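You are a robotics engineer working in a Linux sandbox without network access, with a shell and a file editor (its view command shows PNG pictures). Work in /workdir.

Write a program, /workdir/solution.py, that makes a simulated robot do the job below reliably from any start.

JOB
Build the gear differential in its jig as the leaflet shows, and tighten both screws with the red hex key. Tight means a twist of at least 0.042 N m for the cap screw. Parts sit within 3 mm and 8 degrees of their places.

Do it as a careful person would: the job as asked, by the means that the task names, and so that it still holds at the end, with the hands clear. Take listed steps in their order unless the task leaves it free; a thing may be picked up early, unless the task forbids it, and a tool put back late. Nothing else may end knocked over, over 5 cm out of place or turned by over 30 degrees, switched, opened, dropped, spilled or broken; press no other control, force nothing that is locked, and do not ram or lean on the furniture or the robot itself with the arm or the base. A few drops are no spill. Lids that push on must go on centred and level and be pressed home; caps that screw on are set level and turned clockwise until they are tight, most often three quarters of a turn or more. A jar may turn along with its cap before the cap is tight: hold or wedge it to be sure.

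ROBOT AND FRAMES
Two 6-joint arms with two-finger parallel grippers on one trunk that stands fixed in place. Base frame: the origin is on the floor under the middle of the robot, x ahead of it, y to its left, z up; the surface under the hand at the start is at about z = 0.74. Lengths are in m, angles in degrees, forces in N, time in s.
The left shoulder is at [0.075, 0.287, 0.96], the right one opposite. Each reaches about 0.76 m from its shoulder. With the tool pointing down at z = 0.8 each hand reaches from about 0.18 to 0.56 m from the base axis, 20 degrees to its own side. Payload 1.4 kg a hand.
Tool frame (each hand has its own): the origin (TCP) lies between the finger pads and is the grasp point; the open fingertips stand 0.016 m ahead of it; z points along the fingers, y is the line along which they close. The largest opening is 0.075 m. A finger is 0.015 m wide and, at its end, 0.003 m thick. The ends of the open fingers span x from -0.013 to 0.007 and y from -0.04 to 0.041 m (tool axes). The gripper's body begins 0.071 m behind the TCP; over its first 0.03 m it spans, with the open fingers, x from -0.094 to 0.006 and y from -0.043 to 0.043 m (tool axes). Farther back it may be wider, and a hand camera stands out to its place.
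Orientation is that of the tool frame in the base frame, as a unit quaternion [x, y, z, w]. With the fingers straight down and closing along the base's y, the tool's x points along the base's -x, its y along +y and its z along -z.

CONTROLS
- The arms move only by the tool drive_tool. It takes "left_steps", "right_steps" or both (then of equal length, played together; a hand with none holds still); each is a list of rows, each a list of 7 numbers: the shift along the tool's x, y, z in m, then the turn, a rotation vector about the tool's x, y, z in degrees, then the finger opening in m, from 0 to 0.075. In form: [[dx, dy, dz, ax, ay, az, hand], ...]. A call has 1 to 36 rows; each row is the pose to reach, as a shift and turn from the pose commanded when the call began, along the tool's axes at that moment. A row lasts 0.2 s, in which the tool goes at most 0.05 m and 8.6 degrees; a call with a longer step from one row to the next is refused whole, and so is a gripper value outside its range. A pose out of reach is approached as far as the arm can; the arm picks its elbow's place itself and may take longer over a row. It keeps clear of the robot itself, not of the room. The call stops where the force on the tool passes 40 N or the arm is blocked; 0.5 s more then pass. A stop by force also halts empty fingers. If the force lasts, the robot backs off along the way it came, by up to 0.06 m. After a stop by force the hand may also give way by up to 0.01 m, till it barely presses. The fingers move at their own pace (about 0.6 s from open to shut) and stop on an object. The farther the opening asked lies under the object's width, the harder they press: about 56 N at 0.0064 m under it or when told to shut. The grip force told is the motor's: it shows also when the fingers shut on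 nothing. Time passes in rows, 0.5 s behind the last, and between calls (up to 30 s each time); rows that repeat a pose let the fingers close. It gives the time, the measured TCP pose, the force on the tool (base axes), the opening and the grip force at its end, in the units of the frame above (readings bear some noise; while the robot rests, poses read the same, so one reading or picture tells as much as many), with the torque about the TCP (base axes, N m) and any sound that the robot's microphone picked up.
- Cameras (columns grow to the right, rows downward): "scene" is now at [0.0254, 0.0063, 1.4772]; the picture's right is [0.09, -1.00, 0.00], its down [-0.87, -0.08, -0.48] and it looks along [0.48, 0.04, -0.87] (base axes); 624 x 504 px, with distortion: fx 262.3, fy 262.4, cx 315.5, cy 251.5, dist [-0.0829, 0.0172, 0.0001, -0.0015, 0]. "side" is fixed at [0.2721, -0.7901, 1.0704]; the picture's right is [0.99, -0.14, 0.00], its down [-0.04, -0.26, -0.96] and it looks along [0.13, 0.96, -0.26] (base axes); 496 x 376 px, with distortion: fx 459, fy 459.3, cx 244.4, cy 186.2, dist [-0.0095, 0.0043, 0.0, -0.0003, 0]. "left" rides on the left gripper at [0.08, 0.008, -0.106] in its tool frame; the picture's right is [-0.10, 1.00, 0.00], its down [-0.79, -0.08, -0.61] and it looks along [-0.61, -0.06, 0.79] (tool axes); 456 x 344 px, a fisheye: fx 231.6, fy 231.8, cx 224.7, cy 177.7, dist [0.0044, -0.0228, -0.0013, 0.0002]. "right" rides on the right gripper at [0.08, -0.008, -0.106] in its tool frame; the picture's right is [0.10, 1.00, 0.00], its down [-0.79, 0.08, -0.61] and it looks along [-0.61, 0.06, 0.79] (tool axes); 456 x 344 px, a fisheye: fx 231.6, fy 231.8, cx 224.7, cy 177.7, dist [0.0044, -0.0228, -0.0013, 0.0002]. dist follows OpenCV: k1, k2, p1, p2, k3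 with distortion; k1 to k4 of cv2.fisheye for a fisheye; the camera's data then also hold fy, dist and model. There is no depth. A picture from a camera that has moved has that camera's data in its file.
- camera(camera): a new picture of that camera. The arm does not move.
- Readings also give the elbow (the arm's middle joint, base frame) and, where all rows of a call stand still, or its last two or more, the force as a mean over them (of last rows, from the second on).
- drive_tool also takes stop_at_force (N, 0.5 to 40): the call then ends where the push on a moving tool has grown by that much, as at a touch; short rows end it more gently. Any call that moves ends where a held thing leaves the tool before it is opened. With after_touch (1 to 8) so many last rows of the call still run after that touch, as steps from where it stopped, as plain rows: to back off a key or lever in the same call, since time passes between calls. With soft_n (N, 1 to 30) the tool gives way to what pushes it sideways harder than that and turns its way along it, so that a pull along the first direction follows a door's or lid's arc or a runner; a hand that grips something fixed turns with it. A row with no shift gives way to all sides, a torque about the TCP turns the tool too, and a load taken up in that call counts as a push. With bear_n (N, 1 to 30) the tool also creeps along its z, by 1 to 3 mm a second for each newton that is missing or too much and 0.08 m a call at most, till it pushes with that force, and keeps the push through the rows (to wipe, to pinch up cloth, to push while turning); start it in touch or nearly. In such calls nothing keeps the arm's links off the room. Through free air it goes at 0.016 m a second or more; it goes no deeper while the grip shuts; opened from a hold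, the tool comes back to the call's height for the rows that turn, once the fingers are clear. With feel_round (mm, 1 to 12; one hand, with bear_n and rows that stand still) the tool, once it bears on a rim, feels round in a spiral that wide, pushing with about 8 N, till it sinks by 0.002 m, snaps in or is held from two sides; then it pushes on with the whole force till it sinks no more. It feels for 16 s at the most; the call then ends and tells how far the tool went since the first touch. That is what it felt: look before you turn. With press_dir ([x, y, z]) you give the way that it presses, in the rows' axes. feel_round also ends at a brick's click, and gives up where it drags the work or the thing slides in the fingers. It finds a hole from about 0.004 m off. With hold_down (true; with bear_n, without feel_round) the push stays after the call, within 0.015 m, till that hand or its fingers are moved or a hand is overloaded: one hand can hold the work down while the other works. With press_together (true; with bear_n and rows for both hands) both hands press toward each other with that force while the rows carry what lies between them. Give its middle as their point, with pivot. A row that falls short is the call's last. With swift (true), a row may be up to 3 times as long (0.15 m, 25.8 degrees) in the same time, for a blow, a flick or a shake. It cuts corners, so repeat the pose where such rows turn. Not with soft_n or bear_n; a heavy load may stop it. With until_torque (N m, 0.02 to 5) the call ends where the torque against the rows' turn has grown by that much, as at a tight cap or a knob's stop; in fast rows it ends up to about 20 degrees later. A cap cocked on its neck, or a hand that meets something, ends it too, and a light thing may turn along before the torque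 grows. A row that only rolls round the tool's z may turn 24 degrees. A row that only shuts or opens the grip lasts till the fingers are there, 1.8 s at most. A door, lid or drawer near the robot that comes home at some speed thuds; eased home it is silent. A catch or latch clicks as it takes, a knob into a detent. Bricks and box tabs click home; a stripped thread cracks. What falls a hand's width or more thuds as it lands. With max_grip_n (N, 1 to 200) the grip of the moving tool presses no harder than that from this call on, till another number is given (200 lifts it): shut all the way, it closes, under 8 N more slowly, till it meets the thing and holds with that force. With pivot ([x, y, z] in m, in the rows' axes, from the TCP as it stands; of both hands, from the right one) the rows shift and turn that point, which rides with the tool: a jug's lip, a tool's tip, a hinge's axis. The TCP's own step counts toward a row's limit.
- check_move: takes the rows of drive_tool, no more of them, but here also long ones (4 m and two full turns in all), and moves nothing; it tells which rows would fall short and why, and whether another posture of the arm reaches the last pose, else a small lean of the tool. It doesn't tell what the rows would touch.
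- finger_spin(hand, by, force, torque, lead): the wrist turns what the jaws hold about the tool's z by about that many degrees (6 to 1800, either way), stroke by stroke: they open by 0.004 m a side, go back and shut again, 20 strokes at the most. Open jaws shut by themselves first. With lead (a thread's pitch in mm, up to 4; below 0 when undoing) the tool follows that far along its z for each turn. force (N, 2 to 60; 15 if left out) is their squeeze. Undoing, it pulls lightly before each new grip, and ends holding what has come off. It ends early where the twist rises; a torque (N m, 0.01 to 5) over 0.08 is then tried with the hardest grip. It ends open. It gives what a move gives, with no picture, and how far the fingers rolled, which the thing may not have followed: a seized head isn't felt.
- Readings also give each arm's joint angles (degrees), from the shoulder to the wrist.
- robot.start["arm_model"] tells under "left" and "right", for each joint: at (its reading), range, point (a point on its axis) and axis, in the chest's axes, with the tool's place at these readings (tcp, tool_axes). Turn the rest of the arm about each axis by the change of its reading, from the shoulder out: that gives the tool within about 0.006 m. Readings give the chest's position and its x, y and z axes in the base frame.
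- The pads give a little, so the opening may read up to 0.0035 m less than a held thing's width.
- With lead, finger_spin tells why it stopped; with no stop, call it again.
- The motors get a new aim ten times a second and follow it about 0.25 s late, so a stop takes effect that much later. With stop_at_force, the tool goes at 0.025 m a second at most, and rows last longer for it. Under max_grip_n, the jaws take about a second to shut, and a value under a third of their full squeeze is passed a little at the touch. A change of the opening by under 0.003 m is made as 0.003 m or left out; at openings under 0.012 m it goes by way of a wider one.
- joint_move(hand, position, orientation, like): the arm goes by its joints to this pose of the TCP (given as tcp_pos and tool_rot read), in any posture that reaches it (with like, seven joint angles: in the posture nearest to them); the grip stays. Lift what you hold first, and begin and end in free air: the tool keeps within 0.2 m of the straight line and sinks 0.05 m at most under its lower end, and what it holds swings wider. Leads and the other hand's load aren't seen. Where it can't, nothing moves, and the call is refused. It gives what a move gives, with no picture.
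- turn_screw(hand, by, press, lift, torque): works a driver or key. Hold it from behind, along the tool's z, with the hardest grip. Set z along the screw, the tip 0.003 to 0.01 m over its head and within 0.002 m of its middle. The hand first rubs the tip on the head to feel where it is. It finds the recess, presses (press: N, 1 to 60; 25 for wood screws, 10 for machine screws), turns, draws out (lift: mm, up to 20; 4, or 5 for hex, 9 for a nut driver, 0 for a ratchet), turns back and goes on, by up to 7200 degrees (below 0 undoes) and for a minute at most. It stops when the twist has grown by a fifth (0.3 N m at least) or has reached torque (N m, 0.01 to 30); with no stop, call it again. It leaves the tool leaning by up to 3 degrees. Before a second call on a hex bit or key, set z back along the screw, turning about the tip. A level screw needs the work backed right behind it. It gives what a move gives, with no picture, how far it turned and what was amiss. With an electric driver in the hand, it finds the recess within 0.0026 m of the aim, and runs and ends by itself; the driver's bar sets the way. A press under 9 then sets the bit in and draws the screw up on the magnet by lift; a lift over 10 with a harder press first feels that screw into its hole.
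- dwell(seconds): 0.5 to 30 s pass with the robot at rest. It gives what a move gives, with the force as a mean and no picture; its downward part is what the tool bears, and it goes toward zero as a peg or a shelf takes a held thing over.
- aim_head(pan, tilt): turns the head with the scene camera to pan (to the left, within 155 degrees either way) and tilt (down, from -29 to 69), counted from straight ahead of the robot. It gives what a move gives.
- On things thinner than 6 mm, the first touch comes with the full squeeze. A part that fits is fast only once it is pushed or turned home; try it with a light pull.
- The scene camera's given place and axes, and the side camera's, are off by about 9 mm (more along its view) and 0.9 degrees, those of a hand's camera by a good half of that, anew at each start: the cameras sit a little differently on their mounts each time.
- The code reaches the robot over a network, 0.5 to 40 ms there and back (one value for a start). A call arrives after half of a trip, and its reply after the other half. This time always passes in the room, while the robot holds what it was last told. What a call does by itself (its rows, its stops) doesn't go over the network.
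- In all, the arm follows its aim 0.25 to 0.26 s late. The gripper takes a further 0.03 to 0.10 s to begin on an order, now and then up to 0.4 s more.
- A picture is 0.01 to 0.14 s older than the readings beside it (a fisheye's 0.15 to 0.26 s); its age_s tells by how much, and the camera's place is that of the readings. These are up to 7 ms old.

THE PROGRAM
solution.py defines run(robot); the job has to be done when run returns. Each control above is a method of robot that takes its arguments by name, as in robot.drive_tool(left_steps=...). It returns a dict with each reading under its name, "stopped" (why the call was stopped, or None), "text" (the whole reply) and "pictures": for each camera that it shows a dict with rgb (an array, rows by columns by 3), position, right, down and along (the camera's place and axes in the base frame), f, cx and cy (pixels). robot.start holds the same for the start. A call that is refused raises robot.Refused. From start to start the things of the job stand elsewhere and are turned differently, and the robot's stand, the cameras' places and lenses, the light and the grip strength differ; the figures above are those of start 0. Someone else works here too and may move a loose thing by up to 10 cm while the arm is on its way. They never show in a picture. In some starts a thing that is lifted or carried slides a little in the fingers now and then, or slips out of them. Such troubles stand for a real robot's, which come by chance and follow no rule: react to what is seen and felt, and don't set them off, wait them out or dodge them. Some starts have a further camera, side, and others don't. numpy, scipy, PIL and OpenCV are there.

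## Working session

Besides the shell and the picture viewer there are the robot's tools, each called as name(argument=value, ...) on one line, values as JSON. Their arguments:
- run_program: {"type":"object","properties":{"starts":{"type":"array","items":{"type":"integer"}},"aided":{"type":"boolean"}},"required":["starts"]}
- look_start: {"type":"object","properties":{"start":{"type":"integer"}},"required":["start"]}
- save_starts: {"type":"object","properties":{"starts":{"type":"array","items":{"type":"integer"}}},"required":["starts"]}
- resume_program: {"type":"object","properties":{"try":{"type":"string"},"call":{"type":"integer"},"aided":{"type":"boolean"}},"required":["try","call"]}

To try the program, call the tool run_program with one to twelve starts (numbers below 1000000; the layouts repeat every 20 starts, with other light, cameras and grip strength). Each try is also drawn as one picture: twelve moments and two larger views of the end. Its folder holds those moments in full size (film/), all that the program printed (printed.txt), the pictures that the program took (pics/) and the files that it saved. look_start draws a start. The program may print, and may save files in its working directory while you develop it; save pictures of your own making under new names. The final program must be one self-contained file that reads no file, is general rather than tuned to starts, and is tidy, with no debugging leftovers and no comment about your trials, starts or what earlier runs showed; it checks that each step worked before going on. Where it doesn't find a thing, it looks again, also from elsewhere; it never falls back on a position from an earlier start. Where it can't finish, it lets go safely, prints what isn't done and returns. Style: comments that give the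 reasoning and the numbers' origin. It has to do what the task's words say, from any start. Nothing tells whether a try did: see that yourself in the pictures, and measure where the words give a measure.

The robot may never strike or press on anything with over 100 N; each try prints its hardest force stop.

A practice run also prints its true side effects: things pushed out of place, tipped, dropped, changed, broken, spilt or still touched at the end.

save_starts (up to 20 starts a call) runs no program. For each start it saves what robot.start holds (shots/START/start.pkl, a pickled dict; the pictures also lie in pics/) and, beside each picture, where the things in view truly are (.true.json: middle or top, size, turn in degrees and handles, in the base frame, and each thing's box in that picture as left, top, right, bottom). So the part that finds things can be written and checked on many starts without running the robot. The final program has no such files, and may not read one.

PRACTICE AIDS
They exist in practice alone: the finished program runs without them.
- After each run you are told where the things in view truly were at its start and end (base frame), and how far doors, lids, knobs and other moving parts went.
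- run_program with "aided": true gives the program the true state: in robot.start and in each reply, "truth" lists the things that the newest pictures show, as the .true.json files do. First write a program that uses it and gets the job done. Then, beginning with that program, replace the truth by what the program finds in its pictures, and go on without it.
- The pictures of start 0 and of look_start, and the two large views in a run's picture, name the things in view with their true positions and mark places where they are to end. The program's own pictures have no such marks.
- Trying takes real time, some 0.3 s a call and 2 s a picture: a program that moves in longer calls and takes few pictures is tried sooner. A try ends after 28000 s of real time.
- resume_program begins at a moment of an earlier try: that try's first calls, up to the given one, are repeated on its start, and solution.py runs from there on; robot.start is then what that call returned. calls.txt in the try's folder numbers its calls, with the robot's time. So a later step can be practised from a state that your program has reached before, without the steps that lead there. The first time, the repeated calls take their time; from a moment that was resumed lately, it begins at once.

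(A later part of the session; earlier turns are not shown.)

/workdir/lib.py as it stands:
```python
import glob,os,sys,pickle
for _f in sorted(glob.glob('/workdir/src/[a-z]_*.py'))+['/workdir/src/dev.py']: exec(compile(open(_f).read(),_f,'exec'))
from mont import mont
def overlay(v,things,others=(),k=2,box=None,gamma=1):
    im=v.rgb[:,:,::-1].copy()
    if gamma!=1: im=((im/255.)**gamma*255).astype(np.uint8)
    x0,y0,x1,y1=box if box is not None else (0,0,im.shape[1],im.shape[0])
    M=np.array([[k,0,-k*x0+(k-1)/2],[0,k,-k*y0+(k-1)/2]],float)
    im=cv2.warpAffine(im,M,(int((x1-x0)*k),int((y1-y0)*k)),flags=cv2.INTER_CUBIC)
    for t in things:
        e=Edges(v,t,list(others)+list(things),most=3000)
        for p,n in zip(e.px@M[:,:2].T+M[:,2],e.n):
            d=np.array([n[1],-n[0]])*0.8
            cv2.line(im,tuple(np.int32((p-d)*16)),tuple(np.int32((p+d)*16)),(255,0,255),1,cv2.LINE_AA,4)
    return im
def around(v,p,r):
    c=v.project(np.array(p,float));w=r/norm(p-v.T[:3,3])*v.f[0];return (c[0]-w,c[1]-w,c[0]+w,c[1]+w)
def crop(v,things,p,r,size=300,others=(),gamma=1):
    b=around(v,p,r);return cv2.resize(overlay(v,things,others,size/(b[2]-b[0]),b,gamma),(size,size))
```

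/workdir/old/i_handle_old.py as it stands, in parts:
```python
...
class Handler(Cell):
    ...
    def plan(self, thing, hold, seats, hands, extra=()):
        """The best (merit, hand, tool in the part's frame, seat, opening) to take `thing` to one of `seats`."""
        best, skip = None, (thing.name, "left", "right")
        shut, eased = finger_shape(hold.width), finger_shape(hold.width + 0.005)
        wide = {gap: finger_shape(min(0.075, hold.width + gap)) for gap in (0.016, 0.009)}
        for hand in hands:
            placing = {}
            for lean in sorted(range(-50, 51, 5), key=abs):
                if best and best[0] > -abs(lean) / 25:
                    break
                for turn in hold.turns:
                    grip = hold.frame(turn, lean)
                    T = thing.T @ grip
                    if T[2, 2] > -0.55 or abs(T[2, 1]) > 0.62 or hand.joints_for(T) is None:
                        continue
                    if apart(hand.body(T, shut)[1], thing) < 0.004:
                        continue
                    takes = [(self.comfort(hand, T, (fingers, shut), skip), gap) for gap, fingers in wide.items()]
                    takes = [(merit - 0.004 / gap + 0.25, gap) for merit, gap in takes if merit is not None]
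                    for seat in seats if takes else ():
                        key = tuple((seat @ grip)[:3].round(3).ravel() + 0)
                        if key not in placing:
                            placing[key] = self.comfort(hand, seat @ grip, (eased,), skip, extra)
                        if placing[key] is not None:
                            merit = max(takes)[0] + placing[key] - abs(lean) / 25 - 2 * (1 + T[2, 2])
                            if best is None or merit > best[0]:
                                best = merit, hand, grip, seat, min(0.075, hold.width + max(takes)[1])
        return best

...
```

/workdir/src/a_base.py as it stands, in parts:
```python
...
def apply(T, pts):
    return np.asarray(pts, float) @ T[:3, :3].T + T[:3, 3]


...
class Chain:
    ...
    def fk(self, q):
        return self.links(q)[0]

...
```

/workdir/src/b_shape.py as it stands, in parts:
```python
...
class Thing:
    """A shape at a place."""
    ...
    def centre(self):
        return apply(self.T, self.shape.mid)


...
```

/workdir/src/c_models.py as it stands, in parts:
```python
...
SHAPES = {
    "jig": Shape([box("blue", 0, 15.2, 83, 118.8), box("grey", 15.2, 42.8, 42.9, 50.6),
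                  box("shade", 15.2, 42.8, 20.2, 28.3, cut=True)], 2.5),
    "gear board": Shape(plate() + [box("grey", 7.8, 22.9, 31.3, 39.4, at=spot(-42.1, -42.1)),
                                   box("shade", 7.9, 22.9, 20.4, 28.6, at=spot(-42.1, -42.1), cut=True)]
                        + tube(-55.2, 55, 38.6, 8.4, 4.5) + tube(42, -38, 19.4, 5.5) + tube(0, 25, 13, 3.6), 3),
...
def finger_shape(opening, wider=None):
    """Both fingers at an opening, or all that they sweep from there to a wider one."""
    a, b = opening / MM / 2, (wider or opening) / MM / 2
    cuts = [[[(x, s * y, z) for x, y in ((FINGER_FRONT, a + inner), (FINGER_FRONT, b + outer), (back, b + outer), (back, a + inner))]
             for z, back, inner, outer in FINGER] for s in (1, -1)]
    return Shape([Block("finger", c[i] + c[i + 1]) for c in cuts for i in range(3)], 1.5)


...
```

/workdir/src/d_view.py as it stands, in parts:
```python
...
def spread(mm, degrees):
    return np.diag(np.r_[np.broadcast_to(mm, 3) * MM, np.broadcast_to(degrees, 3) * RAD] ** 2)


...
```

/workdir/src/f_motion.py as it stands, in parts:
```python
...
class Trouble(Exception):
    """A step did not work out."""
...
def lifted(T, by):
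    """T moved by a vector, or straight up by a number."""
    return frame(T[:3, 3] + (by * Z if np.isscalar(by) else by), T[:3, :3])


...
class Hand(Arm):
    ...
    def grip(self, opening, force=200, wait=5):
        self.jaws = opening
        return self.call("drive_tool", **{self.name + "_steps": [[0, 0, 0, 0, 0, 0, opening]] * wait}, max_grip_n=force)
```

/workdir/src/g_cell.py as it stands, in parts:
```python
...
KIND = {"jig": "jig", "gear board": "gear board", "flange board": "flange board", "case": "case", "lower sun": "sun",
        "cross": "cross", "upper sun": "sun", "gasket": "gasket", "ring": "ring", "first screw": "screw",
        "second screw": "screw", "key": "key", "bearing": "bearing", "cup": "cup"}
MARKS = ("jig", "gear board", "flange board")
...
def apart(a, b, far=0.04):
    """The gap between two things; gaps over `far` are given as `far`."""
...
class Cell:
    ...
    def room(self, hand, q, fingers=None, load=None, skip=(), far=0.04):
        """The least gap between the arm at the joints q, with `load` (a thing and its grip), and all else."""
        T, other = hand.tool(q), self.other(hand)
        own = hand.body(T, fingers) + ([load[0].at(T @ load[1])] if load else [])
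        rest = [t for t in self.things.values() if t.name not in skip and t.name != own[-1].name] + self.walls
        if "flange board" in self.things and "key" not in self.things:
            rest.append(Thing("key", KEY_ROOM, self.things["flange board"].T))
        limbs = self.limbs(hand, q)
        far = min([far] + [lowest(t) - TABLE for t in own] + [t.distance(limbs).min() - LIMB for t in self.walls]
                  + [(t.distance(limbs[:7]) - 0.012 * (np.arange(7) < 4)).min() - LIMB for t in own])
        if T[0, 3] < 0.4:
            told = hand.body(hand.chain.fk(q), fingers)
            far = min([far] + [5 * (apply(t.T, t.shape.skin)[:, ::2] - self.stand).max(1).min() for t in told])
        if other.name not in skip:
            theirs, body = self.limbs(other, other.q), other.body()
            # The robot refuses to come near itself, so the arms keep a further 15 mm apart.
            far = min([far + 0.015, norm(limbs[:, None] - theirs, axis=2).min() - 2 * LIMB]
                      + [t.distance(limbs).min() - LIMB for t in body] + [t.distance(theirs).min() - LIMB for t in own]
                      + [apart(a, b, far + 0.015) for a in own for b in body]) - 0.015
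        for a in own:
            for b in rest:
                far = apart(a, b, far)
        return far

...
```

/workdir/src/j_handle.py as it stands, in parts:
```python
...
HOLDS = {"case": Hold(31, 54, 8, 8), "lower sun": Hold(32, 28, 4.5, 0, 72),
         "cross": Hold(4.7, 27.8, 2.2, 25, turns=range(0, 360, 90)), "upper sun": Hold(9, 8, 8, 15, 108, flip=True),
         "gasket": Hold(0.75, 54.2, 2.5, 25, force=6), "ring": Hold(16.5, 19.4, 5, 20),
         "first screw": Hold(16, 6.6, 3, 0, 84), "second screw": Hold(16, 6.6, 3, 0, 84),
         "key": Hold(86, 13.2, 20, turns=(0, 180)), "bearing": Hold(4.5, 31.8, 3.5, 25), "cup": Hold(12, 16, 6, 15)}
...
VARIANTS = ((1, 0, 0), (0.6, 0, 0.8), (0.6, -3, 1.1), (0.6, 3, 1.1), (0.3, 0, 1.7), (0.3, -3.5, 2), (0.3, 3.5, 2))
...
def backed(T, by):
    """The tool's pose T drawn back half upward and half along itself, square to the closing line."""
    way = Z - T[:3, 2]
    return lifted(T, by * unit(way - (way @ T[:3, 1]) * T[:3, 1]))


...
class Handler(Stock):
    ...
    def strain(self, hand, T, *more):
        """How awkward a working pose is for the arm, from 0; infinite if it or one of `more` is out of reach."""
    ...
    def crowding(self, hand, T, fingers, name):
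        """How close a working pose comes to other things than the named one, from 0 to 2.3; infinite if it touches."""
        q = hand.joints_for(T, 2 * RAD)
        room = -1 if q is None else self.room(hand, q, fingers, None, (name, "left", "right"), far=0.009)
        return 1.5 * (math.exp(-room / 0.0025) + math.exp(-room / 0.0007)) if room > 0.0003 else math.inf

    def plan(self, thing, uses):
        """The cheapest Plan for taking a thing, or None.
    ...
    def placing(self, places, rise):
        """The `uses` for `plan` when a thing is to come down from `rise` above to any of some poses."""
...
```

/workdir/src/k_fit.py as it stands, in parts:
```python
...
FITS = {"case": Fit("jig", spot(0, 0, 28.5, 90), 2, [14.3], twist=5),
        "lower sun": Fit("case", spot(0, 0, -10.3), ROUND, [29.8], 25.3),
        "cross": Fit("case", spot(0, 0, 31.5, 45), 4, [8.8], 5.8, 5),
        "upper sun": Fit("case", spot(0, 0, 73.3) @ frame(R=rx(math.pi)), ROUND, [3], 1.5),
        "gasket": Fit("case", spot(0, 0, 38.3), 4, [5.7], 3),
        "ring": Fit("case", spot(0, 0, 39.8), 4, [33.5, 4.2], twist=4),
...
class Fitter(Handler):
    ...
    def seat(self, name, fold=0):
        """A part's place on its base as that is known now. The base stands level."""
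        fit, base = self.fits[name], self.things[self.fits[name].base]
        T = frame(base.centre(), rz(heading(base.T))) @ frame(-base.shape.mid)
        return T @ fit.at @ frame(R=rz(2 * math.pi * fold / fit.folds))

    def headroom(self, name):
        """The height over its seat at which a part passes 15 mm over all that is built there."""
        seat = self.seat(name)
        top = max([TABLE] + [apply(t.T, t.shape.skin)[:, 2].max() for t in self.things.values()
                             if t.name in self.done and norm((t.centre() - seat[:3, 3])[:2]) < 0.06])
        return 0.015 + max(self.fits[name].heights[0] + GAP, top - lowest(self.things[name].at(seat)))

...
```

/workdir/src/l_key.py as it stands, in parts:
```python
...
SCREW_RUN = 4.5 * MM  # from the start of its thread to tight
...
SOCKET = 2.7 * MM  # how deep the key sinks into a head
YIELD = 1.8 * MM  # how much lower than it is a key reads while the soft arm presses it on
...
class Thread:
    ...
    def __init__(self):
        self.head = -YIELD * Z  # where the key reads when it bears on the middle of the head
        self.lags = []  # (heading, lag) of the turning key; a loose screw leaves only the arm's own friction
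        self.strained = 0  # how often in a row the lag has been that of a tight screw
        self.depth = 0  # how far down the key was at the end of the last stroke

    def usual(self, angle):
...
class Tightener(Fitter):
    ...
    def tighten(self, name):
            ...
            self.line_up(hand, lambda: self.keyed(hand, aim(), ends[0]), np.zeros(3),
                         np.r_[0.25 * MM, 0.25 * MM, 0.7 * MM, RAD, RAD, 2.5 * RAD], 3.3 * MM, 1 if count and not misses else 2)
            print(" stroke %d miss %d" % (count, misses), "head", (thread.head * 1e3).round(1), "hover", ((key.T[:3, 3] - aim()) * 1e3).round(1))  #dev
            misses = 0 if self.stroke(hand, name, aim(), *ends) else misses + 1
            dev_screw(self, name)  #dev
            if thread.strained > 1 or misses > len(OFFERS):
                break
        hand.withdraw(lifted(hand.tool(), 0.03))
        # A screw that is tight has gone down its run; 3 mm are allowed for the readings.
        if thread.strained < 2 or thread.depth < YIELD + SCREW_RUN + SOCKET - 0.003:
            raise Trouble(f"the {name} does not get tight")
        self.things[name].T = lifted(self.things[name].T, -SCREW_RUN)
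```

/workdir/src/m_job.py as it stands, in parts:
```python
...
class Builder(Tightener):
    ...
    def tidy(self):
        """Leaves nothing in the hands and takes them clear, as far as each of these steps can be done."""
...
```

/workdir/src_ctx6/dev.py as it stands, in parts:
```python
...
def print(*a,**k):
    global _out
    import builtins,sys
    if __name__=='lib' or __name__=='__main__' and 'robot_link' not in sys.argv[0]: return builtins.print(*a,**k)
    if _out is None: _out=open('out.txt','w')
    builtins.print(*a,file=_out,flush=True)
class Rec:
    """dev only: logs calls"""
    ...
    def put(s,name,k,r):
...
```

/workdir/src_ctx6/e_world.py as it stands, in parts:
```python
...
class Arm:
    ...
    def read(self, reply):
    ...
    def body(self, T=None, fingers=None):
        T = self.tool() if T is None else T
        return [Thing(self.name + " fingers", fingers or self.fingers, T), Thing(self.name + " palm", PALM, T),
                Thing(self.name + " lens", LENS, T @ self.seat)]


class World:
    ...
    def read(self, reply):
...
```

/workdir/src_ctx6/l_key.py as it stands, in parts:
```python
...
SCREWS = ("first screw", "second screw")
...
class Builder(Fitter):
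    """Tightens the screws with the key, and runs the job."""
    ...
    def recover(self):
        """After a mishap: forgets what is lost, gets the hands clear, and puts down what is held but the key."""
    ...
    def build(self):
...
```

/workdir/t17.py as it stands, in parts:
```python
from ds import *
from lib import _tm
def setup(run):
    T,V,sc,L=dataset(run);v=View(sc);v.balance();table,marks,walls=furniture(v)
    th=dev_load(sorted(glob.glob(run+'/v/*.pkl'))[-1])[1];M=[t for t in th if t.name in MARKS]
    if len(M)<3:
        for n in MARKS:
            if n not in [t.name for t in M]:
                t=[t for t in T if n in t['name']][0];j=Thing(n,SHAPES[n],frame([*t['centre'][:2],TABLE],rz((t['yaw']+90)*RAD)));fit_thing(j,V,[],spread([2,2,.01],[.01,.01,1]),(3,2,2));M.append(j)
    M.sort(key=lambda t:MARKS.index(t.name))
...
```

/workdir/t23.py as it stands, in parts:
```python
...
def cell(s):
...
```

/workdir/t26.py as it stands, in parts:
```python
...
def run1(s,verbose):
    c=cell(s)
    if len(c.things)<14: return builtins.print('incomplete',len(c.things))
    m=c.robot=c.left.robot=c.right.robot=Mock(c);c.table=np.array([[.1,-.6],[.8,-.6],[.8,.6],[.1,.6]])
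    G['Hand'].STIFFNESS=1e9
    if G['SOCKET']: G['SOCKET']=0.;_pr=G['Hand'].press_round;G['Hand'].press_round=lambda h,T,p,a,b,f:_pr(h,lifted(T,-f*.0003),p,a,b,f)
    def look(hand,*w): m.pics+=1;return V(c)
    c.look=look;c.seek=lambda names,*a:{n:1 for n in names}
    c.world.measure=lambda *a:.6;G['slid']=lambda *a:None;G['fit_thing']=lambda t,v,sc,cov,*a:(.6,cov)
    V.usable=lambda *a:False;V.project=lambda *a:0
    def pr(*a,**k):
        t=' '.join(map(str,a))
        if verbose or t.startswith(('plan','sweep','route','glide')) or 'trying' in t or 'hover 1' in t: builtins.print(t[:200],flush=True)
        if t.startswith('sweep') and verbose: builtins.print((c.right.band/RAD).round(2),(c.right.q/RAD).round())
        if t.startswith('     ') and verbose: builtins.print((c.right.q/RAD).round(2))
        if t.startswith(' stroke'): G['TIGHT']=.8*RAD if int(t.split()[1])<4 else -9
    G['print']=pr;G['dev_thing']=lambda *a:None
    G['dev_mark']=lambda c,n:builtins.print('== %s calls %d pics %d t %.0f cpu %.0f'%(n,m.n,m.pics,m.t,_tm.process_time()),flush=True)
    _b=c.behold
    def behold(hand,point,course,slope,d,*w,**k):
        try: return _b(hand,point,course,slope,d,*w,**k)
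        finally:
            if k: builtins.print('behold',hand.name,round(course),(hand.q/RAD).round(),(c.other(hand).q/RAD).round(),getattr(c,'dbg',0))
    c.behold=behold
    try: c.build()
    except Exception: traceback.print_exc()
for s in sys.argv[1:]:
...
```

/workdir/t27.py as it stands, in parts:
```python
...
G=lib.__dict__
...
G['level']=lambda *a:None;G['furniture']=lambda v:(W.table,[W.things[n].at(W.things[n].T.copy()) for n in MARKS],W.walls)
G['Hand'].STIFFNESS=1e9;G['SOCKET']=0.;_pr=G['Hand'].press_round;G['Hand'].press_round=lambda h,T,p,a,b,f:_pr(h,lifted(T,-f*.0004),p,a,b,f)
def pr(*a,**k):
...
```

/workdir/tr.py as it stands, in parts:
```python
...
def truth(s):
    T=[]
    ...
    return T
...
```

```bash
cd /workdir && python3 - <<'E'
def sub(f,a,b,n=1):
    s=open(f).read();assert s.count(a)>=1,(f,a);open(f,'w').write(s.replace(a,b,n))
sub('src/l_key.py','''        # A screw that is tight has gone down its run; 3 mm are allowed for the readings.
        if thread.strained < 2 or thread.depth < YIELD + SCREW_RUN + SOCKET - 0.003:
            raise Trouble(f"the {name} does not get tight")
''','''        if thread.strained < 2:
            raise Trouble(f"the {name} does not get tight")
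        # A tight screw has gone down its run, give or take 3 mm in the readings. If not, it is tried once more.
        if thread.depth < YIELD + SCREW_RUN + SOCKET - 0.003 and not thread.doubted:
            thread.doubted = True
            raise Trouble(f"the {name} binds while it stands high")
''')
sub('src/l_key.py','''        self.depth = 0  # how far down the key was at the end of the last stroke
''','''        self.depth, self.doubted = 0, False  # how far down the key was at the end of the last stroke
''')
sub('t26.py',"G['SOCKET']=0.;","G['SOCKET']=G['YIELD']=G['SCREW_RUN']=0.;")
sub('t27.py',"G['SOCKET']=0.;","G['SOCKET']=G['YIELD']=G['SCREW_RUN']=0.;")
sub('t26.py',"G['dev_thing']=lambda *a:None","G['dev_thing']=G['dev_screw']=lambda *a:None")
sub('t26.py',"    try: c.build()\n","    try: c.build();c.tidy()\n")
E
cat > go.py <<'E'
ATTEMPTS=4
_att=Builder.attempt
def _attempt(self,step,*a):
    try: return _att(self,step,*a)
    except Trouble as t:
        if isinstance(t,Spoilt) or not (a and a[0] in SCREWS+('bearing',)): raise
        print('SKIPPED',a,t);self.recover()
        if a[0] not in self.things: self.world.put(Thing(a[0],SHAPES[KIND[a[0]]],self.seat(a[0])),spread(1,1))
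Builder.attempt=_attempt
_run=run
def run(robot):
    import traceback
    try: _run(Rec(robot))
    except Exception: print(traceback.format_exc());raise
E
tail -5 src/dev.py; nproc; export OMP_NUM_THREADS=1 OPENBLAS_NUM_THREADS=1; (python3 t26.py 0 1 2 3 4 5 6 7 8 9 > /tmp/m1.txt 2>&1 & python3 t26.py 10 11 12 13 14 15 16 17 18 19 > /tmp/m2.txt 2>&1; wait); cat /tmp/m1.txt /tmp/m2.txt | grep -E "####|sweep|trying|Error|Trouble|== cup|incomplete|route" | cut -c1-150 | tr '\n' ' ' | sed 's/####/\n/g'
```

```text
    cost,hand,hold,grip,opening,place=found
    print("plan",thing.name,hand.name,round(cost,2),(hand.joints_for(thing.T@grip,0)/RAD).round(0),(hand.joints_for(place@grip,0)/RAD).round(0),round(opening,3),"lean %.0f"%(math.acos(min(1,abs(grip[2,2])))/RAD),(apply(inv(grip),hold.point)*1e3).round(1),'to',(place[:3,3]*1e3).round(),'tilt %.0f'%hold.tilt(place))
def dev_screw(cell,name):
    p=cell.head(name);o=[t for t in getattr(cell.robot,'last_truth',[]) if t['name']=='red hex key' or t['name']=='cap screw' and norm(np.array(t['centre'][:2])-apply(dev_off(cell),p)[:2])<.01]
    if o: print('    truth',[(t['name'][:3],t['centre'][2],t['yaw'],t['tilt']) for t in o])
2

 layout 0 route left 47 -2.6 [0.022 0.017] route right 47 -6.2 [0.025 0.025] sweep first screw right [322. 138.] route left 47 -15.2 [0.007 0.025] route left 47 -15.6 [0.007 0.025] sweep second screw right [317. 133.] route left 47 -5.3 [0.02  0.025] route left 47 -5.2 [0.025 0.02 ] route right 47 -5.3 [0.025 0.025] == cup calls 370 pics 193 t 804 cpu 55 
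 layout 1 sweep first screw right [322. 138.] route left 47 -13.6 [0.006 0.025] route left 47 -15.6 [0.006 0.025] route left 47 -14.8 [0.006 0.025] sweep second screw right [317. 133.] route left 47 -5.6 [0.022 0.025] route left 47 -8.2 [0.025 0.022] route right 47 -0.3 [0.025 0.025] route right 47 -4.8 [0.025 0.025] == cup calls 360 pics 189 t 807 cpu 111 
 layout 2 route left 47 -2.0 [0.025 0.02 ] route left 47 -10.3 [0.024 0.017] route left 47 -0.1 [0.025 0.025] sweep first screw right [317. 133.] sweep second screw right [342.  98.] route right 47 -0.0 [0.025 0.025] route left 47 -5.7 [0.025 0.025] == cup calls 447 pics 190 t 960 cpu 171 
 layout 3 route left 47 -4.5 [0.025 0.025] route right 47 -0.8 [0.025 0.013] route right 47 -1.0 [0.015 0.017] sweep first screw right [497. 313.] route left 47 -0.4 [0.025 0.025] sweep second screw right [522. 278.] route left 47 -4.1 [0.019 0.025] == cup calls 458 pics 190 t 970 cpu 199 
 layout 4 route right 47 -0.9 [0.025 0.025] route right 47 -6.1 [0.025 0.025] sweep first screw right [427. 363.] sweep second screw right [452. 328.] == cup calls 404 pics 216 t 910 cpu 227 
 layout 5 incomplete 13 
 layout 6 route right 47 -3.6 [0.02  0.025] route right 47 -4.0 [0.015 0.025] route right 47 -0.0 [0.025 0.025] route left 47 -0.1 [0.025 0.025] no grip on the first screw; trying again no grip on the first screw; trying again no grip on the first screw; trying again no grip on the first screw; trying again no grip on the first screw; trying again     raise Trouble(f"no grip on the {name}") lib.Trouble: no grip on the first screw 
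 layout 7 route right 47 -11.2 [0.025 0.025] route right 47 -3.0 [0.025 0.025] route left 47 -6.2 [0.018 0.025] route right 47 -7.6 [0.025 0.017] route right 47 -0.5 [0.014 0.025] route right 47 -0.4 [0.018 0.017] sweep first screw right [502. 318.] route left 47 -13.8 [0.007 0.025] route left 47 -10.3 [0.007 0.025] route left 47 -15.1 [0.025 0.007] the left arm has no free way; trying again sweep first screw right [502. 318.] route left 47 -9.1 [0.015 0.025] route left 47 -13.6 [0.007 0.025] route left 47 -13.2 [0.007 0.025] route left 47 -8.4 [0.007 0.025] route left 47 -3.6 [0.025 0.007] sweep second screw right [497. 313.] route left 47 -0.0 [0.025 0.025] route left 47 -4.3 [0.022 0.025] route left 47 -4.9 [0.025 0.022] == cup calls 438 pics 228 t 1025 cpu 366 
 layout 8 incomplete 12 
 layout 9 sweep first screw left [219.  96.] sweep second screw left [214.  90.] == cup calls 386 pics 201 t 864 cpu 387 
 layout 10 sweep first screw right [287. 163.] sweep second screw right [314. 130.] route right 47 -0.7 [0.014 0.018] route right 47 -1.0 [0.019 0.015] == cup calls 384 pics 194 t 841 cpu 42 
 layout 11 route left 47 -1.4 [0.021 0.017] route left 47 -0.7 [0.025 0.025] route right 47 -2.2 [0.015 0.017] sweep first screw right [497. 313.] sweep second screw right [494. 310.] == cup calls 416 pics 223 t 935 cpu 117 
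 layout 12 route left 47 -1.4 [0.025 0.025] route right 47 -3.8 [0.025 0.02 ] sweep first screw right [307. 123.] sweep second screw right [300. 115.] route left 47 -1.6 [0.022 0.025] == cup calls 360 pics 190 t 830 cpu 162 
 layout 13 incomplete 13 
 layout 14 incomplete 12 
 layout 15 route right 47 -2.7 [0.025 0.025] route right 47 -12.6 [0.025 0.025] route right 47 -11.1 [0.025 0.025] route right 47 -12.5 [0.025 0.025] route right 47 -4.9 [0.025 0.025] route right 47 -2.2 [0.025 0.025] route right 47 -12.5 [0.025 0.025] route right 47 -6.7 [0.025 0.025] route right 47 -5.4 [0.025 0.025] no grip on the case; trying again route right 47 -6.5 [0.025 0.025] route right 47 -8.9 [0.025 0.025] route right 47 -8.4 [0.025 0.025] route right 47 -10.1 [0.025 0.025] route right 47 -9.9 [0.025 0.025] route right 47 -10.2 [0.025 0.025] route right 47 -9.6 [0.025 0.025] route right 47 -10.1 [0.025 0.025] no grip on the case; trying again route right 47 -7.7 [0.025 0.025] route right 47 -7.6 [0.025 0.025] route right 47 -14.1 [0.025 0.025] route right 47 -5.9 [0.025 0.025] route right 47 -7.3 [0.025 0.025] route right 47 -5.9 [0.025 0.025] route right 47 -10.1 [0.025 0.025] route right 47 -13.1 [0.025 0.025] route right 47 -2.5 [0.025 0.025] route right 47 -7.9 [0.025 0.025] no grip on the case; trying again route right 47 -6.0 [0.025 0.025] route right 47 -5.2 [0.025 0.025] route right 47 -14.2 [0.025 0.025] route right 47 -6.7 [0.025 0.025] route right 47 -9.0 [0.025 0.025] route right 47 -3.7 [0.025 0.025] route right 47 -3.5 [0.025 0.025] route right 47 -13.5 [0.025 0.025] route right 47 -2.4 [0.025 0.025] route right 47 -9.7 [0.025 0.025] no grip on the case; trying again route right 47 -9.5 [0.025 0.025] route right 47 -10.1 [0.025 0.025] route right 47 -13.9 [0.025 0.025] route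 right 47 -8.2 [0.025 0.025] route right 47 -4.7 [0.025 0.025] route right 47 -7.6 [0.025 0.025] route right 47 -10.1 [0.025 0.025] route right 47 -10.9 [0.025 0.025] route right 47 -7.8 [0.025 0.025] no grip on the case; trying again route right 47 -6.5 [0.025 0.025] route right 47 -10.2 [0.025 0.025] route right 47 -8.8 [0.025 0.025] route right 47 -10.1 [0.025 0.025] route right 47 -10.2 [0.025 0.025] route right 47 -4.4 [0.025 0.025] route right 47 -16.4 [0.025 0.025] route right 47 -8.4 [0.025 0.025] route right 47 -6.6 [0.025 0.025]     raise Trouble(f"no grip on the {name}") lib.Trouble: no grip on the case 
 layout 16 incomplete 13 
 layout 17 route left 47 -2.4 [0.018 0.017] route left 47 -3.7 [0.025 0.025] route right 47 -1.8 [0.025 0.025] route right 47 -1.8 [0.025 0.025] route right 47 -3.5 [0.009 0.017] route right 47 -5.8 [0.025 0.014] sweep first screw right [502. 318.] route left 47 -14.4 [0.007 0.025] route left 47 -14.0 [0.007 0.025] route left 47 -16.5 [0.007 0.025] sweep second screw right [497. 313.] route left 47 -0.2 [0.025 0.025] route left 47 -5.5 [0.021 0.025] route left 47 -7.4 [0.025 0.021] == cup calls 364 pics 189 t 828 cpu 309 
 layout 18 route left 47 -2.5 [0.019 0.025] route right 47 -1.9 [0.025 0.017] sweep first screw right [274. 150.] sweep second screw right [272. 148.] == cup calls 375 pics 201 t 837 cpu 334 
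 layout 19 route right 47 -2.2 [0.025 0.025] sweep first screw right [294. 170.] route left 47 -4.1 [0.021 0.025] route left 47 -2.6 [0.025 0.021] sweep second screw right [322. 138.] route left 47 -1.4 [0.025 0.025] route left 47 -4.0 [0.025 0.025] route left 47 -1.5 [0.025 0.025] route right 47 -0.7 [0.025 0.025] route right 47 -3.6 [0.02  0.015] route right 47 -0.6 [0.016 0.025] route right 47 -1.9 [0.025 0.025] route right 47 -12.3 [0.025 0.011] the right arm has no free way; trying again no grip on the cup; trying again no grip on the cup; trying again no grip on the cup; trying again no grip on the cup; trying again     raise Trouble(f"no grip on the {name}") lib.Trouble: no grip on the cup 
```

```bash
cd /workdir && python3 - <<'E'
def sub(f,a,b,n=1):
    s=open('src/'+f).read();assert s.count(a)>=1,(f,a);open('src/'+f,'w').write(s.replace(a,b,n))
sub('g_cell.py','''            told = hand.body(hand.chain.fk(q), fingers)
            far = min([far] + [5 * (apply(t.T, t.shape.skin)[:, ::2] - self.stand).max(1).min() for t in told])
''','''            out = min((apply(t.T, t.shape.skin)[:, ::2] - self.stand).max(1).min() for t in hand.body(hand.chain.fk(q), fingers))
            far = far if out > 0 else min(far, out)
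''')
E
cat t24.py; cat > /tmp/q.py <<'E'
from t23 import *
for s,n in ((6,'first screw'),(15,'case'),(19,'cup')):
    c=cell(s);t=c.things[n];print(s,n,(t.centre()*1e3).round(),'axis',t.T[:3,2].round(2),'jig',(c.things['jig'].T[:2,3]*1e3).round(),[(c.things[m].T[:2,3]*1e3).round() for m in MARKS[1:]])
E
PYTHONPATH=. python3 /tmp/q.py; grep -E "plan|trying|==" /tmp/m1.txt | awk '/layout 6/{f=1} f' | head -0; awk '/layout 6/{f=1} /layout 7/{f=0} f' /tmp/m1.txt | grep -E "plan|trying" | head -12 | cut -c1-190;  awk '/layout 19/{f=1} f' /tmp/m2.txt | grep -E "plan cup|trying" | head -12 | cut -c1-190
```

```text
from t23 import *
s=int(sys.argv[1]);c=cell(s);name=sys.argv[2]
for n in FITS:
    if n==name: break
    c.world.put(Thing(n,SHAPES[KIND[n]],c.seat(n)),spread(1,1));c.done.append(n)
th=c.things[name];fit=FITS[name];hold=HOLDS[name];print(c.left.chain.l,c.left.chain.tip,(th.centre()*1e3).round(),th.T[:3,2],c.things['jig'].T[:2,3])
seats=[lifted(c.seat(name,f),fit.drop) for f in range(fit.folds)];rise=c.headroom(name)-fit.drop
shut,loose,wide,eased=(finger_shape(w) for w in(hold.width,hold.width+.003,max(.014,hold.width+.009),hold.eased))
def why(hand,T,f,above):
    q=hand.joints_for(T,5*RAD)
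    if q is None: return 'k'
    if hand.joints_for(above,4*RAD) is None: return 'u'
    for b,ch in zip(hand.body(T,f),'fpl'):
        if lowest(b)-TABLE<.0003: return ch.upper()
        if any(apart(b,t,.002)<.0003 for t in c.things.values() if t.name!=name): return ch
    if c.room(hand,q,f,None,(name,'left','right'),far=.002)<.0003: return 'w'
    return '.'
for hand in c.hands:
  for lean in range(-80,81,10):
    o=[]
    for turn in range(0,360,hold.step):
        T=th.T@next(hold.grips(turn,lean))[0]
        if T[2,2]>-.4 or abs(T[2,1])>.62 or (hold.step<90 and name!='first screw' and abs(T[2,1])>.15) or name=='first screw' and turn%45: continue
        a=b=''
        for grip,cost in hold.grips(turn,lean):
            T=th.T@grip;f,p,_=hand.body(T,loose)
            a+='s' if apart(f,th,.002)<.0001 or apart(p,th,.005)<.004 else why(hand,T,wide,backed(T,.045))
            r=[why(hand,S@grip,eased,lifted(S@grip,rise)) for S in seats[::1+len(seats)//13]];b+='.' if '.' in r else max(r,key=lambda x:x not in 'ku')
        if set(a)!={'k'}: o.append('%d:%s/%s'%(turn,a,b))
    if o: print(hand.name[0],lean,*o)
plan case right 3.54 [ 48.  67.  56.  20. -31. -36.] [ 45.  56.  86.  41. -40.  84.] 0.07 lean 40 [0. 0. 8.] to [250. 100. 740.] tilt 0
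plan case left 0.14 [-50.  26. 123.  30.   0.  20.] [-24.  54.  64.  61.  -0.  -9.] 0.07 lean 0 [0. 0. 8.] to [455. 120. 768.] tilt 0
plan lower sun left 0.35 [26. 52. 74. 53. -0. -4.] [-25.  53.  62.  64.   0.   5.] 0.044 lean 0 [ 0.   0.  11.5] to [455. 120. 784.] tilt 0
plan cross left 1.23 [  3.  36. 106.  37.  -0.  66.] [-26.  52.  64.  63.   0.  19.] 0.044 lean 0 [-0.   0.  13.8] to [455. 120. 806.] tilt 0
plan upper sun left 0.14 [10. 59. 60. 60. -0. -5.] [-25.  52.  60.  67.  -0.   5.] 0.024 lean 0 [-0.  0.  8.] to [455. 120. 843.] tilt 0
plan gasket left 1.56 [-40.  62.  58.  60.   0. -96.] [-25.  53.  62.  64.   0.   5.] 0.07 lean 0 [ 0.  -0.  13.5] to [455. 120. 810.] tilt 0
plan ring right 3.48 [24. 59. 64. 31. -1. 10.] [ 55.  40. 105.  14. -36. -59.] 0.035 lean 40 [ 0.  0. 13.] to [250. 100. 740.] tilt 0
plan ring left 0.51 [-48.  28. 122.  29.   1.  12.] [-24.  52.  61.  66.  -0.  -9.] 0.035 lean 0 [ 0.  0. 11.] to [455. 120. 808.] tilt 0
no grip on the first screw; trying again
no grip on the first screw; trying again
no grip on the first screw; trying again
no grip on the first screw; trying again
plan cup right 8.99 [ 65.  45. 111. -26.   4. -17.] [ -1.  64.  72.  52. -40.  75.] 0.025 lean 40 [ 3.5  0.  14.2] to [ 490. -160.  740.] tilt 0
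the right arm has no free way; trying again
plan cup left 10.38 [-19.  23. 134.  22.   2. -92.] [-55.  37. 109.  33.   0.   5.] 0.032 lean 90 [ 0. -0. 10.] to [256.  30. 748.] tilt 90
plan cup left 10.1 [-55.  37. 109.  35.  -0.   5.] [-55.  37. 109.  34.   0.   5.] 0.032 lean 90 [ 0.  -0.  12.4] to [256.  30. 748.] tilt 90
plan cup left 10.1 [-55.  37. 109.  34.  -0.   5.] [-55.  37. 109.  34.   0.   5.] 0.032 lean 90 [ 0.  -0.  12.4] to [256.  30. 748.] tilt 90
no grip on the cup; trying again
plan cup left 10.1 [-55.  37. 109.  34.  -0.   5.] [-55.  37. 109.  34.   0.   5.] 0.032 lean 90 [ 0.  -0.  12.4] to [256.  30. 748.] tilt 90
plan cup left 10.1 [-55.  37. 109.  34.  -0.   5.] [-55.  37. 109.  34.   0.   5.] 0.032 lean 90 [ 0.  -0.  12.4] to [256.  30. 748.] tilt 90
plan cup left 10.1 [-55.  37. 109.  34.  -0.   5.] [-55.  37. 109.  34.   0.   5.] 0.032 lean 90 [ 0.  -0.  12.4] to [256.  30. 748.] tilt 90
no grip on the cup; trying again
plan cup left 10.1 [-55.  37. 109.  34.  -0.   5.] [-55.  37. 109.  34.   0.   5.] 0.032 lean 90 [ 0.  -0.  12.4] to [256.  30. 748.] tilt 90
plan cup left 10.1 [-55.  37. 109.  34.  -0.   5.] [-55.  37. 109.  34.   0.   5.] 0.032 lean 90 [ 0.  -0.  12.4] to [256.  30. 748.] tilt 90Traceback (most recent call last):
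  File "/tmp/q.py", line 1, in <module>
    from t23 import *
  File "/workdir/t23.py", line 1, in <module>
    from ds import *
  File "/workdir/ds.py", line 1, in <module>
    from lib import *
  File "/workdir/lib.py", line 2, in <module>
    for _f in sorted(glob.glob('/workdir/src/[a-z]_*.py'))+['/workdir/src/dev.py']: exec(compile(open(_f).read(),_f,'exec'))
                                                                                    ~~~~^^^^^^^^^^^^^^^^^^^^^^^^^^^^^^^^^^^^
  File "/workdir/src/a_base.py", line 6, in <module>
    import cv2
ModuleNotFoundError: No module named 'cv2'
```

```bash
cd /workdir && echo $PYTHONPATH; cp /tmp/q.py q1.py; python3 q1.py; python3 - <<'E'
s=open('/workdir/t24.py').read()
s=s.replace('hold.step<90 and','len(hold.turns)>4 and').replace('for turn in range(0,360,hold.step):','for turn in hold.turns:').replace('next(hold.grips(turn,lean))[0]','hold.grip(turn,lean)').replace('for grip,cost in hold.grips(turn,lean):','for grip in (hold.grip(turn,lean,*v[:2]) for v in VARIANTS):')
s=s.replace("    if c.room(","    if min((apply(t.T, t.shape.skin)[:, ::2] - c.stand).max(1).min() for t in hand.body(hand.chain.fk(q), f))<0: return 'B'\n    if c.room(")
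open('/workdir/t24.py','w').write(s)
E
python3 t24.py 6 "first screw" | cut -c1-220; python3 t24.py 15 case | cut -c1-220
```

```text
6 first screw [ 417. -170.  756.] axis [-0. -0.  1.] jig [455. 120.] [array([442., 324.]), array([ 458., -100.])]
15 case [216. 202. 766.] axis [-1.    0.01  0.02] jig [355. -30.] [array([355., 180.]), array([ 366., -237.])]
19 cup [304. 166. 748.] axis [-0.29 -0.96  0.03] jig [355.  70.] [array([341., 274.]), array([ 326., -128.])]
[0.02  0.264 0.252 0.074] [ 0.044 -0.     0.166] [ 417. -170.  756.] [-0.    -0.001  1.   ] [0.455 0.12 ]
l 30 270:......./....... 315:......./.......
l 40 0:......./...f... 270:......./...f... 315:......./...f..f
l 50 0:......./f..f..f 270:......./f..f..f 315:......./f..f..f
l 60 0:LLLLLLL/f..f..f 270:LLLLLLL/f..f..f 315:LLLLLLL/f..f..f
r -60 135:FFFFFFF/fffffff 270:FFFFFFF/kkkkkkk
r -50 135:fffffff/fff..f. 270:PPPPPPP/kkkkkkk
r -40 90:uuuuuuu/kkkkkkk 135:ffffff./kkkkkkk 270:......./kkkkkkk 315:uuuuuuu/kkkkkkk
r -30 90:......./kkkkkkk 135:......./kkkkkkk 270:......./kkkkkkk 315:ppppppp/kkkkkkk
r -20 0:uuuuuuu/kkkkkkk 45:uuuuuuu/kkkkkkk 90:......./kkkkkkk 135:......./kkkkkkk 270:......./kkkkkkk 315:ppppppp/kkkkkkk
r -10 0:ppfppfp/kkkkkkk 45:ppppppp/kkkkkkk 90:......./kkkkkkk 135:......./kkkkkkk 270:......./kkkkkkk 315:ppppppp/kkkkkkk
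r 0 0:ppppppp/kkkkkkk 45:ppppppp/kkkkkkk 90:......./kkkkkkk 135:......./kkkkkkk 270:......./kkkkkkk 315:ppppppp/kkkkkkk
r 10 0:......./kkkkkkk 45:pppp.../kkkkkkk 90:......./kkkkkkk 270:......./kkkkkkk 315:p....../kkkkkkk
r 20 0:......./kkkkkkk 45:......./kkkkkkk 90:......./kkkkkkk 315:......./kkkkkkk
r 30 0:......./ffkffkf 45:......./ffkffkf 90:......./ffkffkf 315:......./ffuffuf
r 40 0:......./...f..f 45:......./fffffff 90:......./...f..f 315:......./fffffff
r 50 0:......./ff.ff.f 45:......./fffffff 90:......./ff.ff.f 315:......./fffffff
r 60 0:LLLLLLL/ff.ff.f 45:LLLLLLL/ff.ff.f 90:LLLLLLL/ff.ff.f 315:LLLLLLL/ff.ff.f
[0.02  0.264 0.252 0.074] [ 0.044 -0.     0.166] [216. 202. 766.] [-1.     0.011  0.02 ] [ 0.355 -0.03 ]
l -80 255:BBBBBBB/kkkkkkk
l -70 255:BBBBBBB/kkkkkkk
l -60 255:BBBBBBB/kkkkkkk
```

```bash
cd /workdir && sed -i 's/for lean in range(-80,81,10):/for lean in LEANS[::1+(len(sys.argv)>3)]:/' t24.py && python3 t24.py 15 case | cut -c1-220;  python3 t24.py 19 cup | cut -c1-220; python3 t26.py 6 | cut -c1-170 | grep -v behold | head -20
```

```text
[0.02  0.264 0.252 0.074] [ 0.044 -0.     0.166] [216. 202. 766.] [-1.     0.011  0.02 ] [ 0.355 -0.03 ]
l -130 255:fffffff/kkkkkkk
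l -120 255:p....../kkkkkkk
l -110 255:w..w..w/kkkkkkk
l -100 255:wwwwwww/kkkkkkk
l -90 255:BBBBBBB/kkkkkkk
l -80 255:BBBBBBB/kkkkkkk
l -70 255:BBBBBBB/kkkkkkk
l -60 255:BBBBBBB/kkkkkkk
[0.02  0.264 0.252 0.074] [ 0.044 -0.     0.166] [304. 166. 748.] [-0.292 -0.956  0.035] [0.355 0.07 ]
l -130 90:FfFffff/kkkkkkk
l -120 90:FfFffff/kkkkkkk
l -110 90:F.f..../kkkkkkk
l -100 90:......./kkkkkkk
l -90 90:......./kkkkkkk
l -80 90:......./fBfBBfB
l -70 90:......./B.B..B.
l -60 90:ukukkuk/.......
l 25 270:FFFFFFF/.......
l 30 270:FFFFFFF/.......
l 35 270:FFFFFFF/.......
l 40 270:FFFFFFF/.......
l 45 270:FfFffFf/.......
l 50 270:FfFffff/.......
l 60 270:Ffffppp/.......
l 70 270:ppppppp/.......
l 80 270:ppppppp/......L
l 90 270:ppppppp/kkkkkkk
l 100 270:......./kkkkkkk
l 110 270:F....../kkkkkkk
l 120 270:F..F.../kkkkkkk
l 130 270:F..F.../kkkkkkk
r -70 90:......./f.f..f.
r -60 90:F....../.......
r -50 90:FppFppp/.......
r -45 90:FppFppp/.......
r -40 90:FppFppF/.......
r -35 90:FppFppF/.......
r -30 90:FppFppF/.......
r -25 90:FPPFPPF/.......
#### layout 6
plan case right 3.54 [ 48.  67.  56.  20. -31. -36.] [ 45.  56.  86.  41. -40.  84.] 0.07 lean 40 [0. 0. 8.] to [250. 100. 740.] tilt 0
route right 47 -3.6 [0.02  0.025]
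plan case left 0.14 [-50.  26. 123.  30.   0.  20.] [-24.  54.  64.  61.  -0.  -9.] 0.07 lean 0 [0. 0. 8.] to [455. 120. 768.] tilt 0
== case calls 50 pics 25 t 116 cpu 7
plan lower sun left 0.35 [26. 52. 74. 53. -0. -4.] [-25.  53.  62.  64.   0.   5.] 0.044 lean 0 [ 0.   0.  11.5] to [455. 120. 784.] tilt 0
== lower sun calls 74 pics 39 t 167 cpu 9
plan cross left 1.23 [  3.  36. 106.  37.  -0.  66.] [-26.  52.  64.  63.   0.  19.] 0.044 lean 0 [-0.   0.  13.8] to [455. 120. 806.] tilt 0
== cross calls 95 pics 53 t 214 cpu 11
plan upper sun left 0.14 [10. 59. 60. 60. -0. -5.] [-25.  52.  60.  67.  -0.   5.] 0.024 lean 0 [-0.  0.  8.] to [455. 120. 843.] tilt 0
== upper sun calls 114 pics 67 t 257 cpu 12
plan gasket left 1.56 [-40.  62.  58.  60.   0. -96.] [-25.  53.  62.  64.   0.   5.] 0.07 lean 0 [ 0.  -0.  13.5] to [455. 120. 810.] tilt 0
== gasket calls 136 pics 81 t 315 cpu 15
plan ring right 3.48 [24. 59. 64. 31. -1. 10.] [ 55.  40. 105.  14. -36. -59.] 0.035 lean 40 [ 0.  0. 13.] to [250. 100. 740.] tilt 0
route right 47 -4.0 [0.015 0.025]
plan ring left 0.51 [-48.  28. 122.  29.   1.  12.] [-24.  52.  61.  66.  -0.  -9.] 0.035 lean 0 [ 0.  0. 11.] to [455. 120. 808.] tilt 0
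== ring calls 179 pics 108 t 421 cpu 24
no grip on the first screw; trying again
no grip on the first screw; trying again
no grip on the first screw; trying againTraceback (most recent call last):
  File "/workdir/t26.py", line 62, in run1
    try: c.build();c.tidy()
         ~~~~~~~^^
  File "/workdir/src/m_job.py", line 49, in build
    self.attempt(*step)
    ~~~~~~~~~~~~^^^^^^^
  File "/workdir/src/m_job.py", line 36, in attempt
    return step(*arguments)
  File "/workdir/src/k_fit.py", line 183, in put_in
    hand, fold = self.fetch(name)
                 ~~~~~~~~~~^^^^^^
  File "/workdir/src/k_fit.py", line 180, in fetch
    raise Trouble(f"no grip on the {name}")
lib.Trouble: no grip on the first screw
```

```bash
cd /workdir && cat > q1.py <<'E'
from t23 import *
s=6;c=cell(s);name='first screw'
for n in FITS:
    if n==name: break
    c.world.put(Thing(n,SHAPES[KIND[n]],c.seat(n)),spread(1,1));c.done.append(n)
th=c.things[name];fit=FITS[name]
seats=[lifted(c.seat(name,f),fit.drop) for f in range(fit.folds)]
print(c.headroom(name),th.T)
p=c.plan(th,c.placing(seats,c.headroom(name)-fit.drop));print(p and p.cost)
hold=HOLDS[name]
for hand,lean,turn in ((c.left,30,270),(c.right,40,0)):
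    g=hold.grip(turn,lean);T=th.T@g
    print(c.strain(hand,T,backed(T,.05),lifted(T,.04)),[round(u[0],2) for u in c.placing(seats,c.headroom(name))(hand,g)])
    for o in (.0226,.0156): print(c.crowding(hand,T,finger_shape(hold.width,o),name),c.crowding(hand,backed(T,.016),finger_shape(hold.width,o),name))
    print([round(c.crowding(hand,S@g,finger_shape(hold.width,hold.eased),name),2) for S in seats])
    f,p,_=hand.body(T,finger_shape(hold.width+.003));print(apart(f,th,.002),apart(p,th,.005))
E
python3 q1.py
```

```text
0.05080000000000005 [[ 1.     0.    -0.     0.417]
 [-0.     1.    -0.001 -0.17 ]
 [ 0.     0.001  1.     0.747]
 [ 0.     0.     0.     1.   ]]
None
1.3197969332131743 [np.float64(0.1), np.float64(0.17), np.float64(0.23), np.float64(0.28), np.float64(0.31), np.float64(0.61), np.float64(0.69), np.float64(0.32), np.float64(0.28), np.float64(0.23), np.float64(0.17), np.float64(0.11), np.float64(0.04), np.float64(0.03)]
inf 0.06302800840332046
inf 0.06302694671929741
[inf, inf, inf, inf, inf, inf, inf, inf, inf, inf, inf, inf, inf, inf, inf, inf, 1.46, 1.58, 1.41, 1.58, 1.46, inf, inf, inf]
0.0017157382545006103 0.005
0.11830560008580458 [np.float64(0.63), np.float64(0.22), np.float64(0.1), np.float64(0.02), np.float64(0.06), np.float64(0.14)]
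inf 0.09246918405322757
inf 0.09246886425224413
[inf, inf, inf, inf, inf, inf, inf, inf, inf, inf, inf, inf, inf, inf, inf, inf, inf, inf, inf, inf, inf, inf, inf, inf]
0.001706898103215196 0.005
```

```bash
cd /workdir && grep -h "THING .* screw found" runs/033*/out.txt | cut -c1-120 | head -30; python3 -c "
from ds import *
from tr import truth
for s in (6,1,4): print([(t['centre'],t['tilt']) for t in truth(s) if t['name']=='cap screw'])
"; ls -la /tmp/found*; cat t18.py
```

```text
  THING first screw found 1.20 [ 293.4 -259.1  755.3] tilt 0 yaw 1 | truth [-0.4  0.1  1.7] tilt 0 yaw -130
  THING second screw found 1.20 [ 359.8 -134.3  755.8] tilt 0 yaw 1 | truth [ 0.2 -0.7  1.2] tilt 0 yaw -175
  THING first screw found 1.18 [ 293.5 -259.   755.5] tilt 0 yaw 1 | truth [-0.5  0.   1.5] tilt 0 yaw -130
  THING second screw found 1.19 [ 359.8 -134.4  755.8] tilt 0 yaw 1 | truth [ 0.2 -0.6  1.2] tilt 0 yaw -175
  THING first screw found 1.17 [ 318.4 -321.4  755.8] tilt 0 yaw 1 | truth [ 0.6 -0.6  1.2] tilt 0 yaw 89
  THING second screw found 0.90 [ 377.9 -139.8  747.8] tilt 0 yaw 1 | truth [ 0.1 -0.2  1.2] tilt 0 yaw -110
  THING first screw found 1.18 [ 318.3 -321.3  755.6] tilt 0 yaw 1 | truth [ 0.7 -0.7  1.4] tilt 0 yaw 89
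  THING second screw found 1.05 [ 377.8 -139.9  748. ] tilt 0 yaw 1 | truth [ 0.2 -0.1  1. ] tilt 0 yaw -110
  THING second screw found 0.90 [388.2 -80.1 749.6] tilt 17 yaw 1 | truth [-33.2  27.1  65.4] tilt 0 yaw 159 BAD
  THING second screw found 0.71 [389.1 -79.7 747.6] tilt 19 yaw 1 | truth [-34.1  26.7  67.4] tilt 0 yaw 159 BAD
  THING first screw found 1.06 [ 449.4 -156.1  755.9] tilt 0 yaw -0 | truth [ 0.6 -0.9  1.1] tilt 0 yaw 169
  THING second screw found 0.96 [ 513.8 -363.   747.6] tilt 11 yaw -0 | truth [ 0.2 -0.   1.4] tilt 0 yaw -110 BAD
  THING first screw found 1.10 [ 449.4 -156.5  756.3] tilt 0 yaw -0 | truth [ 0.6 -0.5  0.7] tilt 0 yaw 169
  THING second screw found 0.95 [ 513.9 -362.6  748.2] tilt 0 yaw -1 | truth [ 0.1 -0.4  0.8] tilt 0 yaw -110
  THING second screw found 1.05 [ 514.1 -362.4  748.4] tilt 0 yaw -0 | truth [-0.1 -0.6  0.6] tilt 0 yaw -110
  THING second screw found 1.04 [ 514.1 -362.3  748.3] tilt 0 yaw -0 | truth [-0.1 -0.7  0.7] tilt 0 yaw -110
  THING first screw found 0.95 [544.5  16.5 748.8] tilt 0 yaw -1 | truth [ 0.5 -0.5  0.2] tilt 0 yaw -79
  THING second screw found 1.18 [ 417.3 -170.3  755.9] tilt 0 yaw -1 | truth [-0.3 -0.7  1.1] tilt 0 yaw 25
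  THING first screw found 1.09 [544.9  16.7 748.1] tilt 0 yaw -1 | truth [ 0.1 -0.7  0.9] tilt 0 yaw -79
  THING second screw found 1.21 [ 417.1 -170.4  755.8] tilt 0 yaw -1 | truth [-0.1 -0.6  1.2] tilt 0 yaw 25
  THING first screw found 1.01 [ 322.4 -338.7  748.3] tilt 0 yaw -0 | truth [ 0.6 -0.3  0.7] tilt 0 yaw -88
  THING second screw found 1.06 [ 245.3 -164.9  748.3] tilt 0 yaw -0 | truth [ 0.7 -0.1  0.7] tilt 0 yaw -29
  THING first screw found 1.08 [ 510.1 -316.4  748.1] tilt 0 yaw 0 | truth [-0.1 -0.6  0.9] tilt 0 yaw -53
  THING second screw found 1.06 [ 391.6 -407.8  747.7] tilt 0 yaw 0 | truth [ 0.4 -0.2  1.3] tilt 0 yaw -157
[([0.545, 0.016, 0.749], 0), ([0.417, -0.171, 0.757], 0)]
[([0.36, -0.135, 0.757], 0), ([0.293, -0.259, 0.757], 0)]
[([0.45, -0.157, 0.757], 0), ([0.514, -0.363, 0.749], 0)]
-rw-r--r-- 1 agent agent 2445 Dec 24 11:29 /tmp/found0.pkl
-rw-r--r-- 1 agent agent 2445 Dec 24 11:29 /tmp/found1.pkl
-rw-r--r-- 1 agent agent 2445 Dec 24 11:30 /tmp/found2.pkl
-rw-r--r-- 1 agent agent 2445 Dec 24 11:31 /tmp/found3.pkl
-rw-r--r-- 1 agent agent 2445 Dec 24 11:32 /tmp/found4.pkl
-rw-r--r-- 1 agent agent 2445 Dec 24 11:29 /tmp/found5.pkl
-rw-r--r-- 1 agent agent 2445 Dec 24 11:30 /tmp/found6.pkl
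-rw-r--r-- 1 agent agent 2445 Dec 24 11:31 /tmp/found7.pkl
-rw-r--r-- 1 agent agent 2445 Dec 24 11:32 /tmp/found8.pkl
-rw-r--r-- 1 agent agent 2445 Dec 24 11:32 /tmp/found9.pkl
from t17 import *
from lib import _tm
TN={'key':'red hex key','case':'differential case','gasket':'gasket','bearing':'hub bearing','ring':'ring gear','cross':'planet cross','sun':'sun gear','cup':'drive cup','screw':'cap screw'}
for k in map(int,sys.argv[1:]):
    run=RUNS[k];T,V,M,walls,table=setup(run);t0=_tm.time();F=Finder(V,M,walls,table);print('RUN',run[-2:],'%.1f'%(_tm.time()-t0));al=[]
    for kind in LOOKS:
        t0=_tm.time();n=1+(kind in('sun','screw'));got=F.find(kind,n);ts=[t for t in T if t['name']==TN[kind]];o=''
        for me,th,cov in got:
            t=min(ts,key=lambda t:norm(th.centre()-t['centre']),default=None);al.append(th)
            if t: o+=' | %.2f'%me+' %s tilt %.0f/%d yaw %.0f'%(((th.centre()-t['centre'])*1e3).round(0),math.acos(th.T[2,2])/RAD,t['tilt'],wrap(math.atan2(th.T[1,0],th.T[0,0])/RAD-t['yaw'],360/max(1,FOLDS[kind][1]))*(FOLDS[kind][1]>0))
            if not t or norm(th.centre()-t['centre'])>.005 or abs(math.acos(th.T[2,2])/RAD-t['tilt'])>8: o+=' BAD'
        print('RES',run[-2:],kind,o,'MISSING'*(len(got)<n),'%.1fs'%(_tm.time()-t0))
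    dev_dump(al,'/tmp/found%d.pkl'%k)
```

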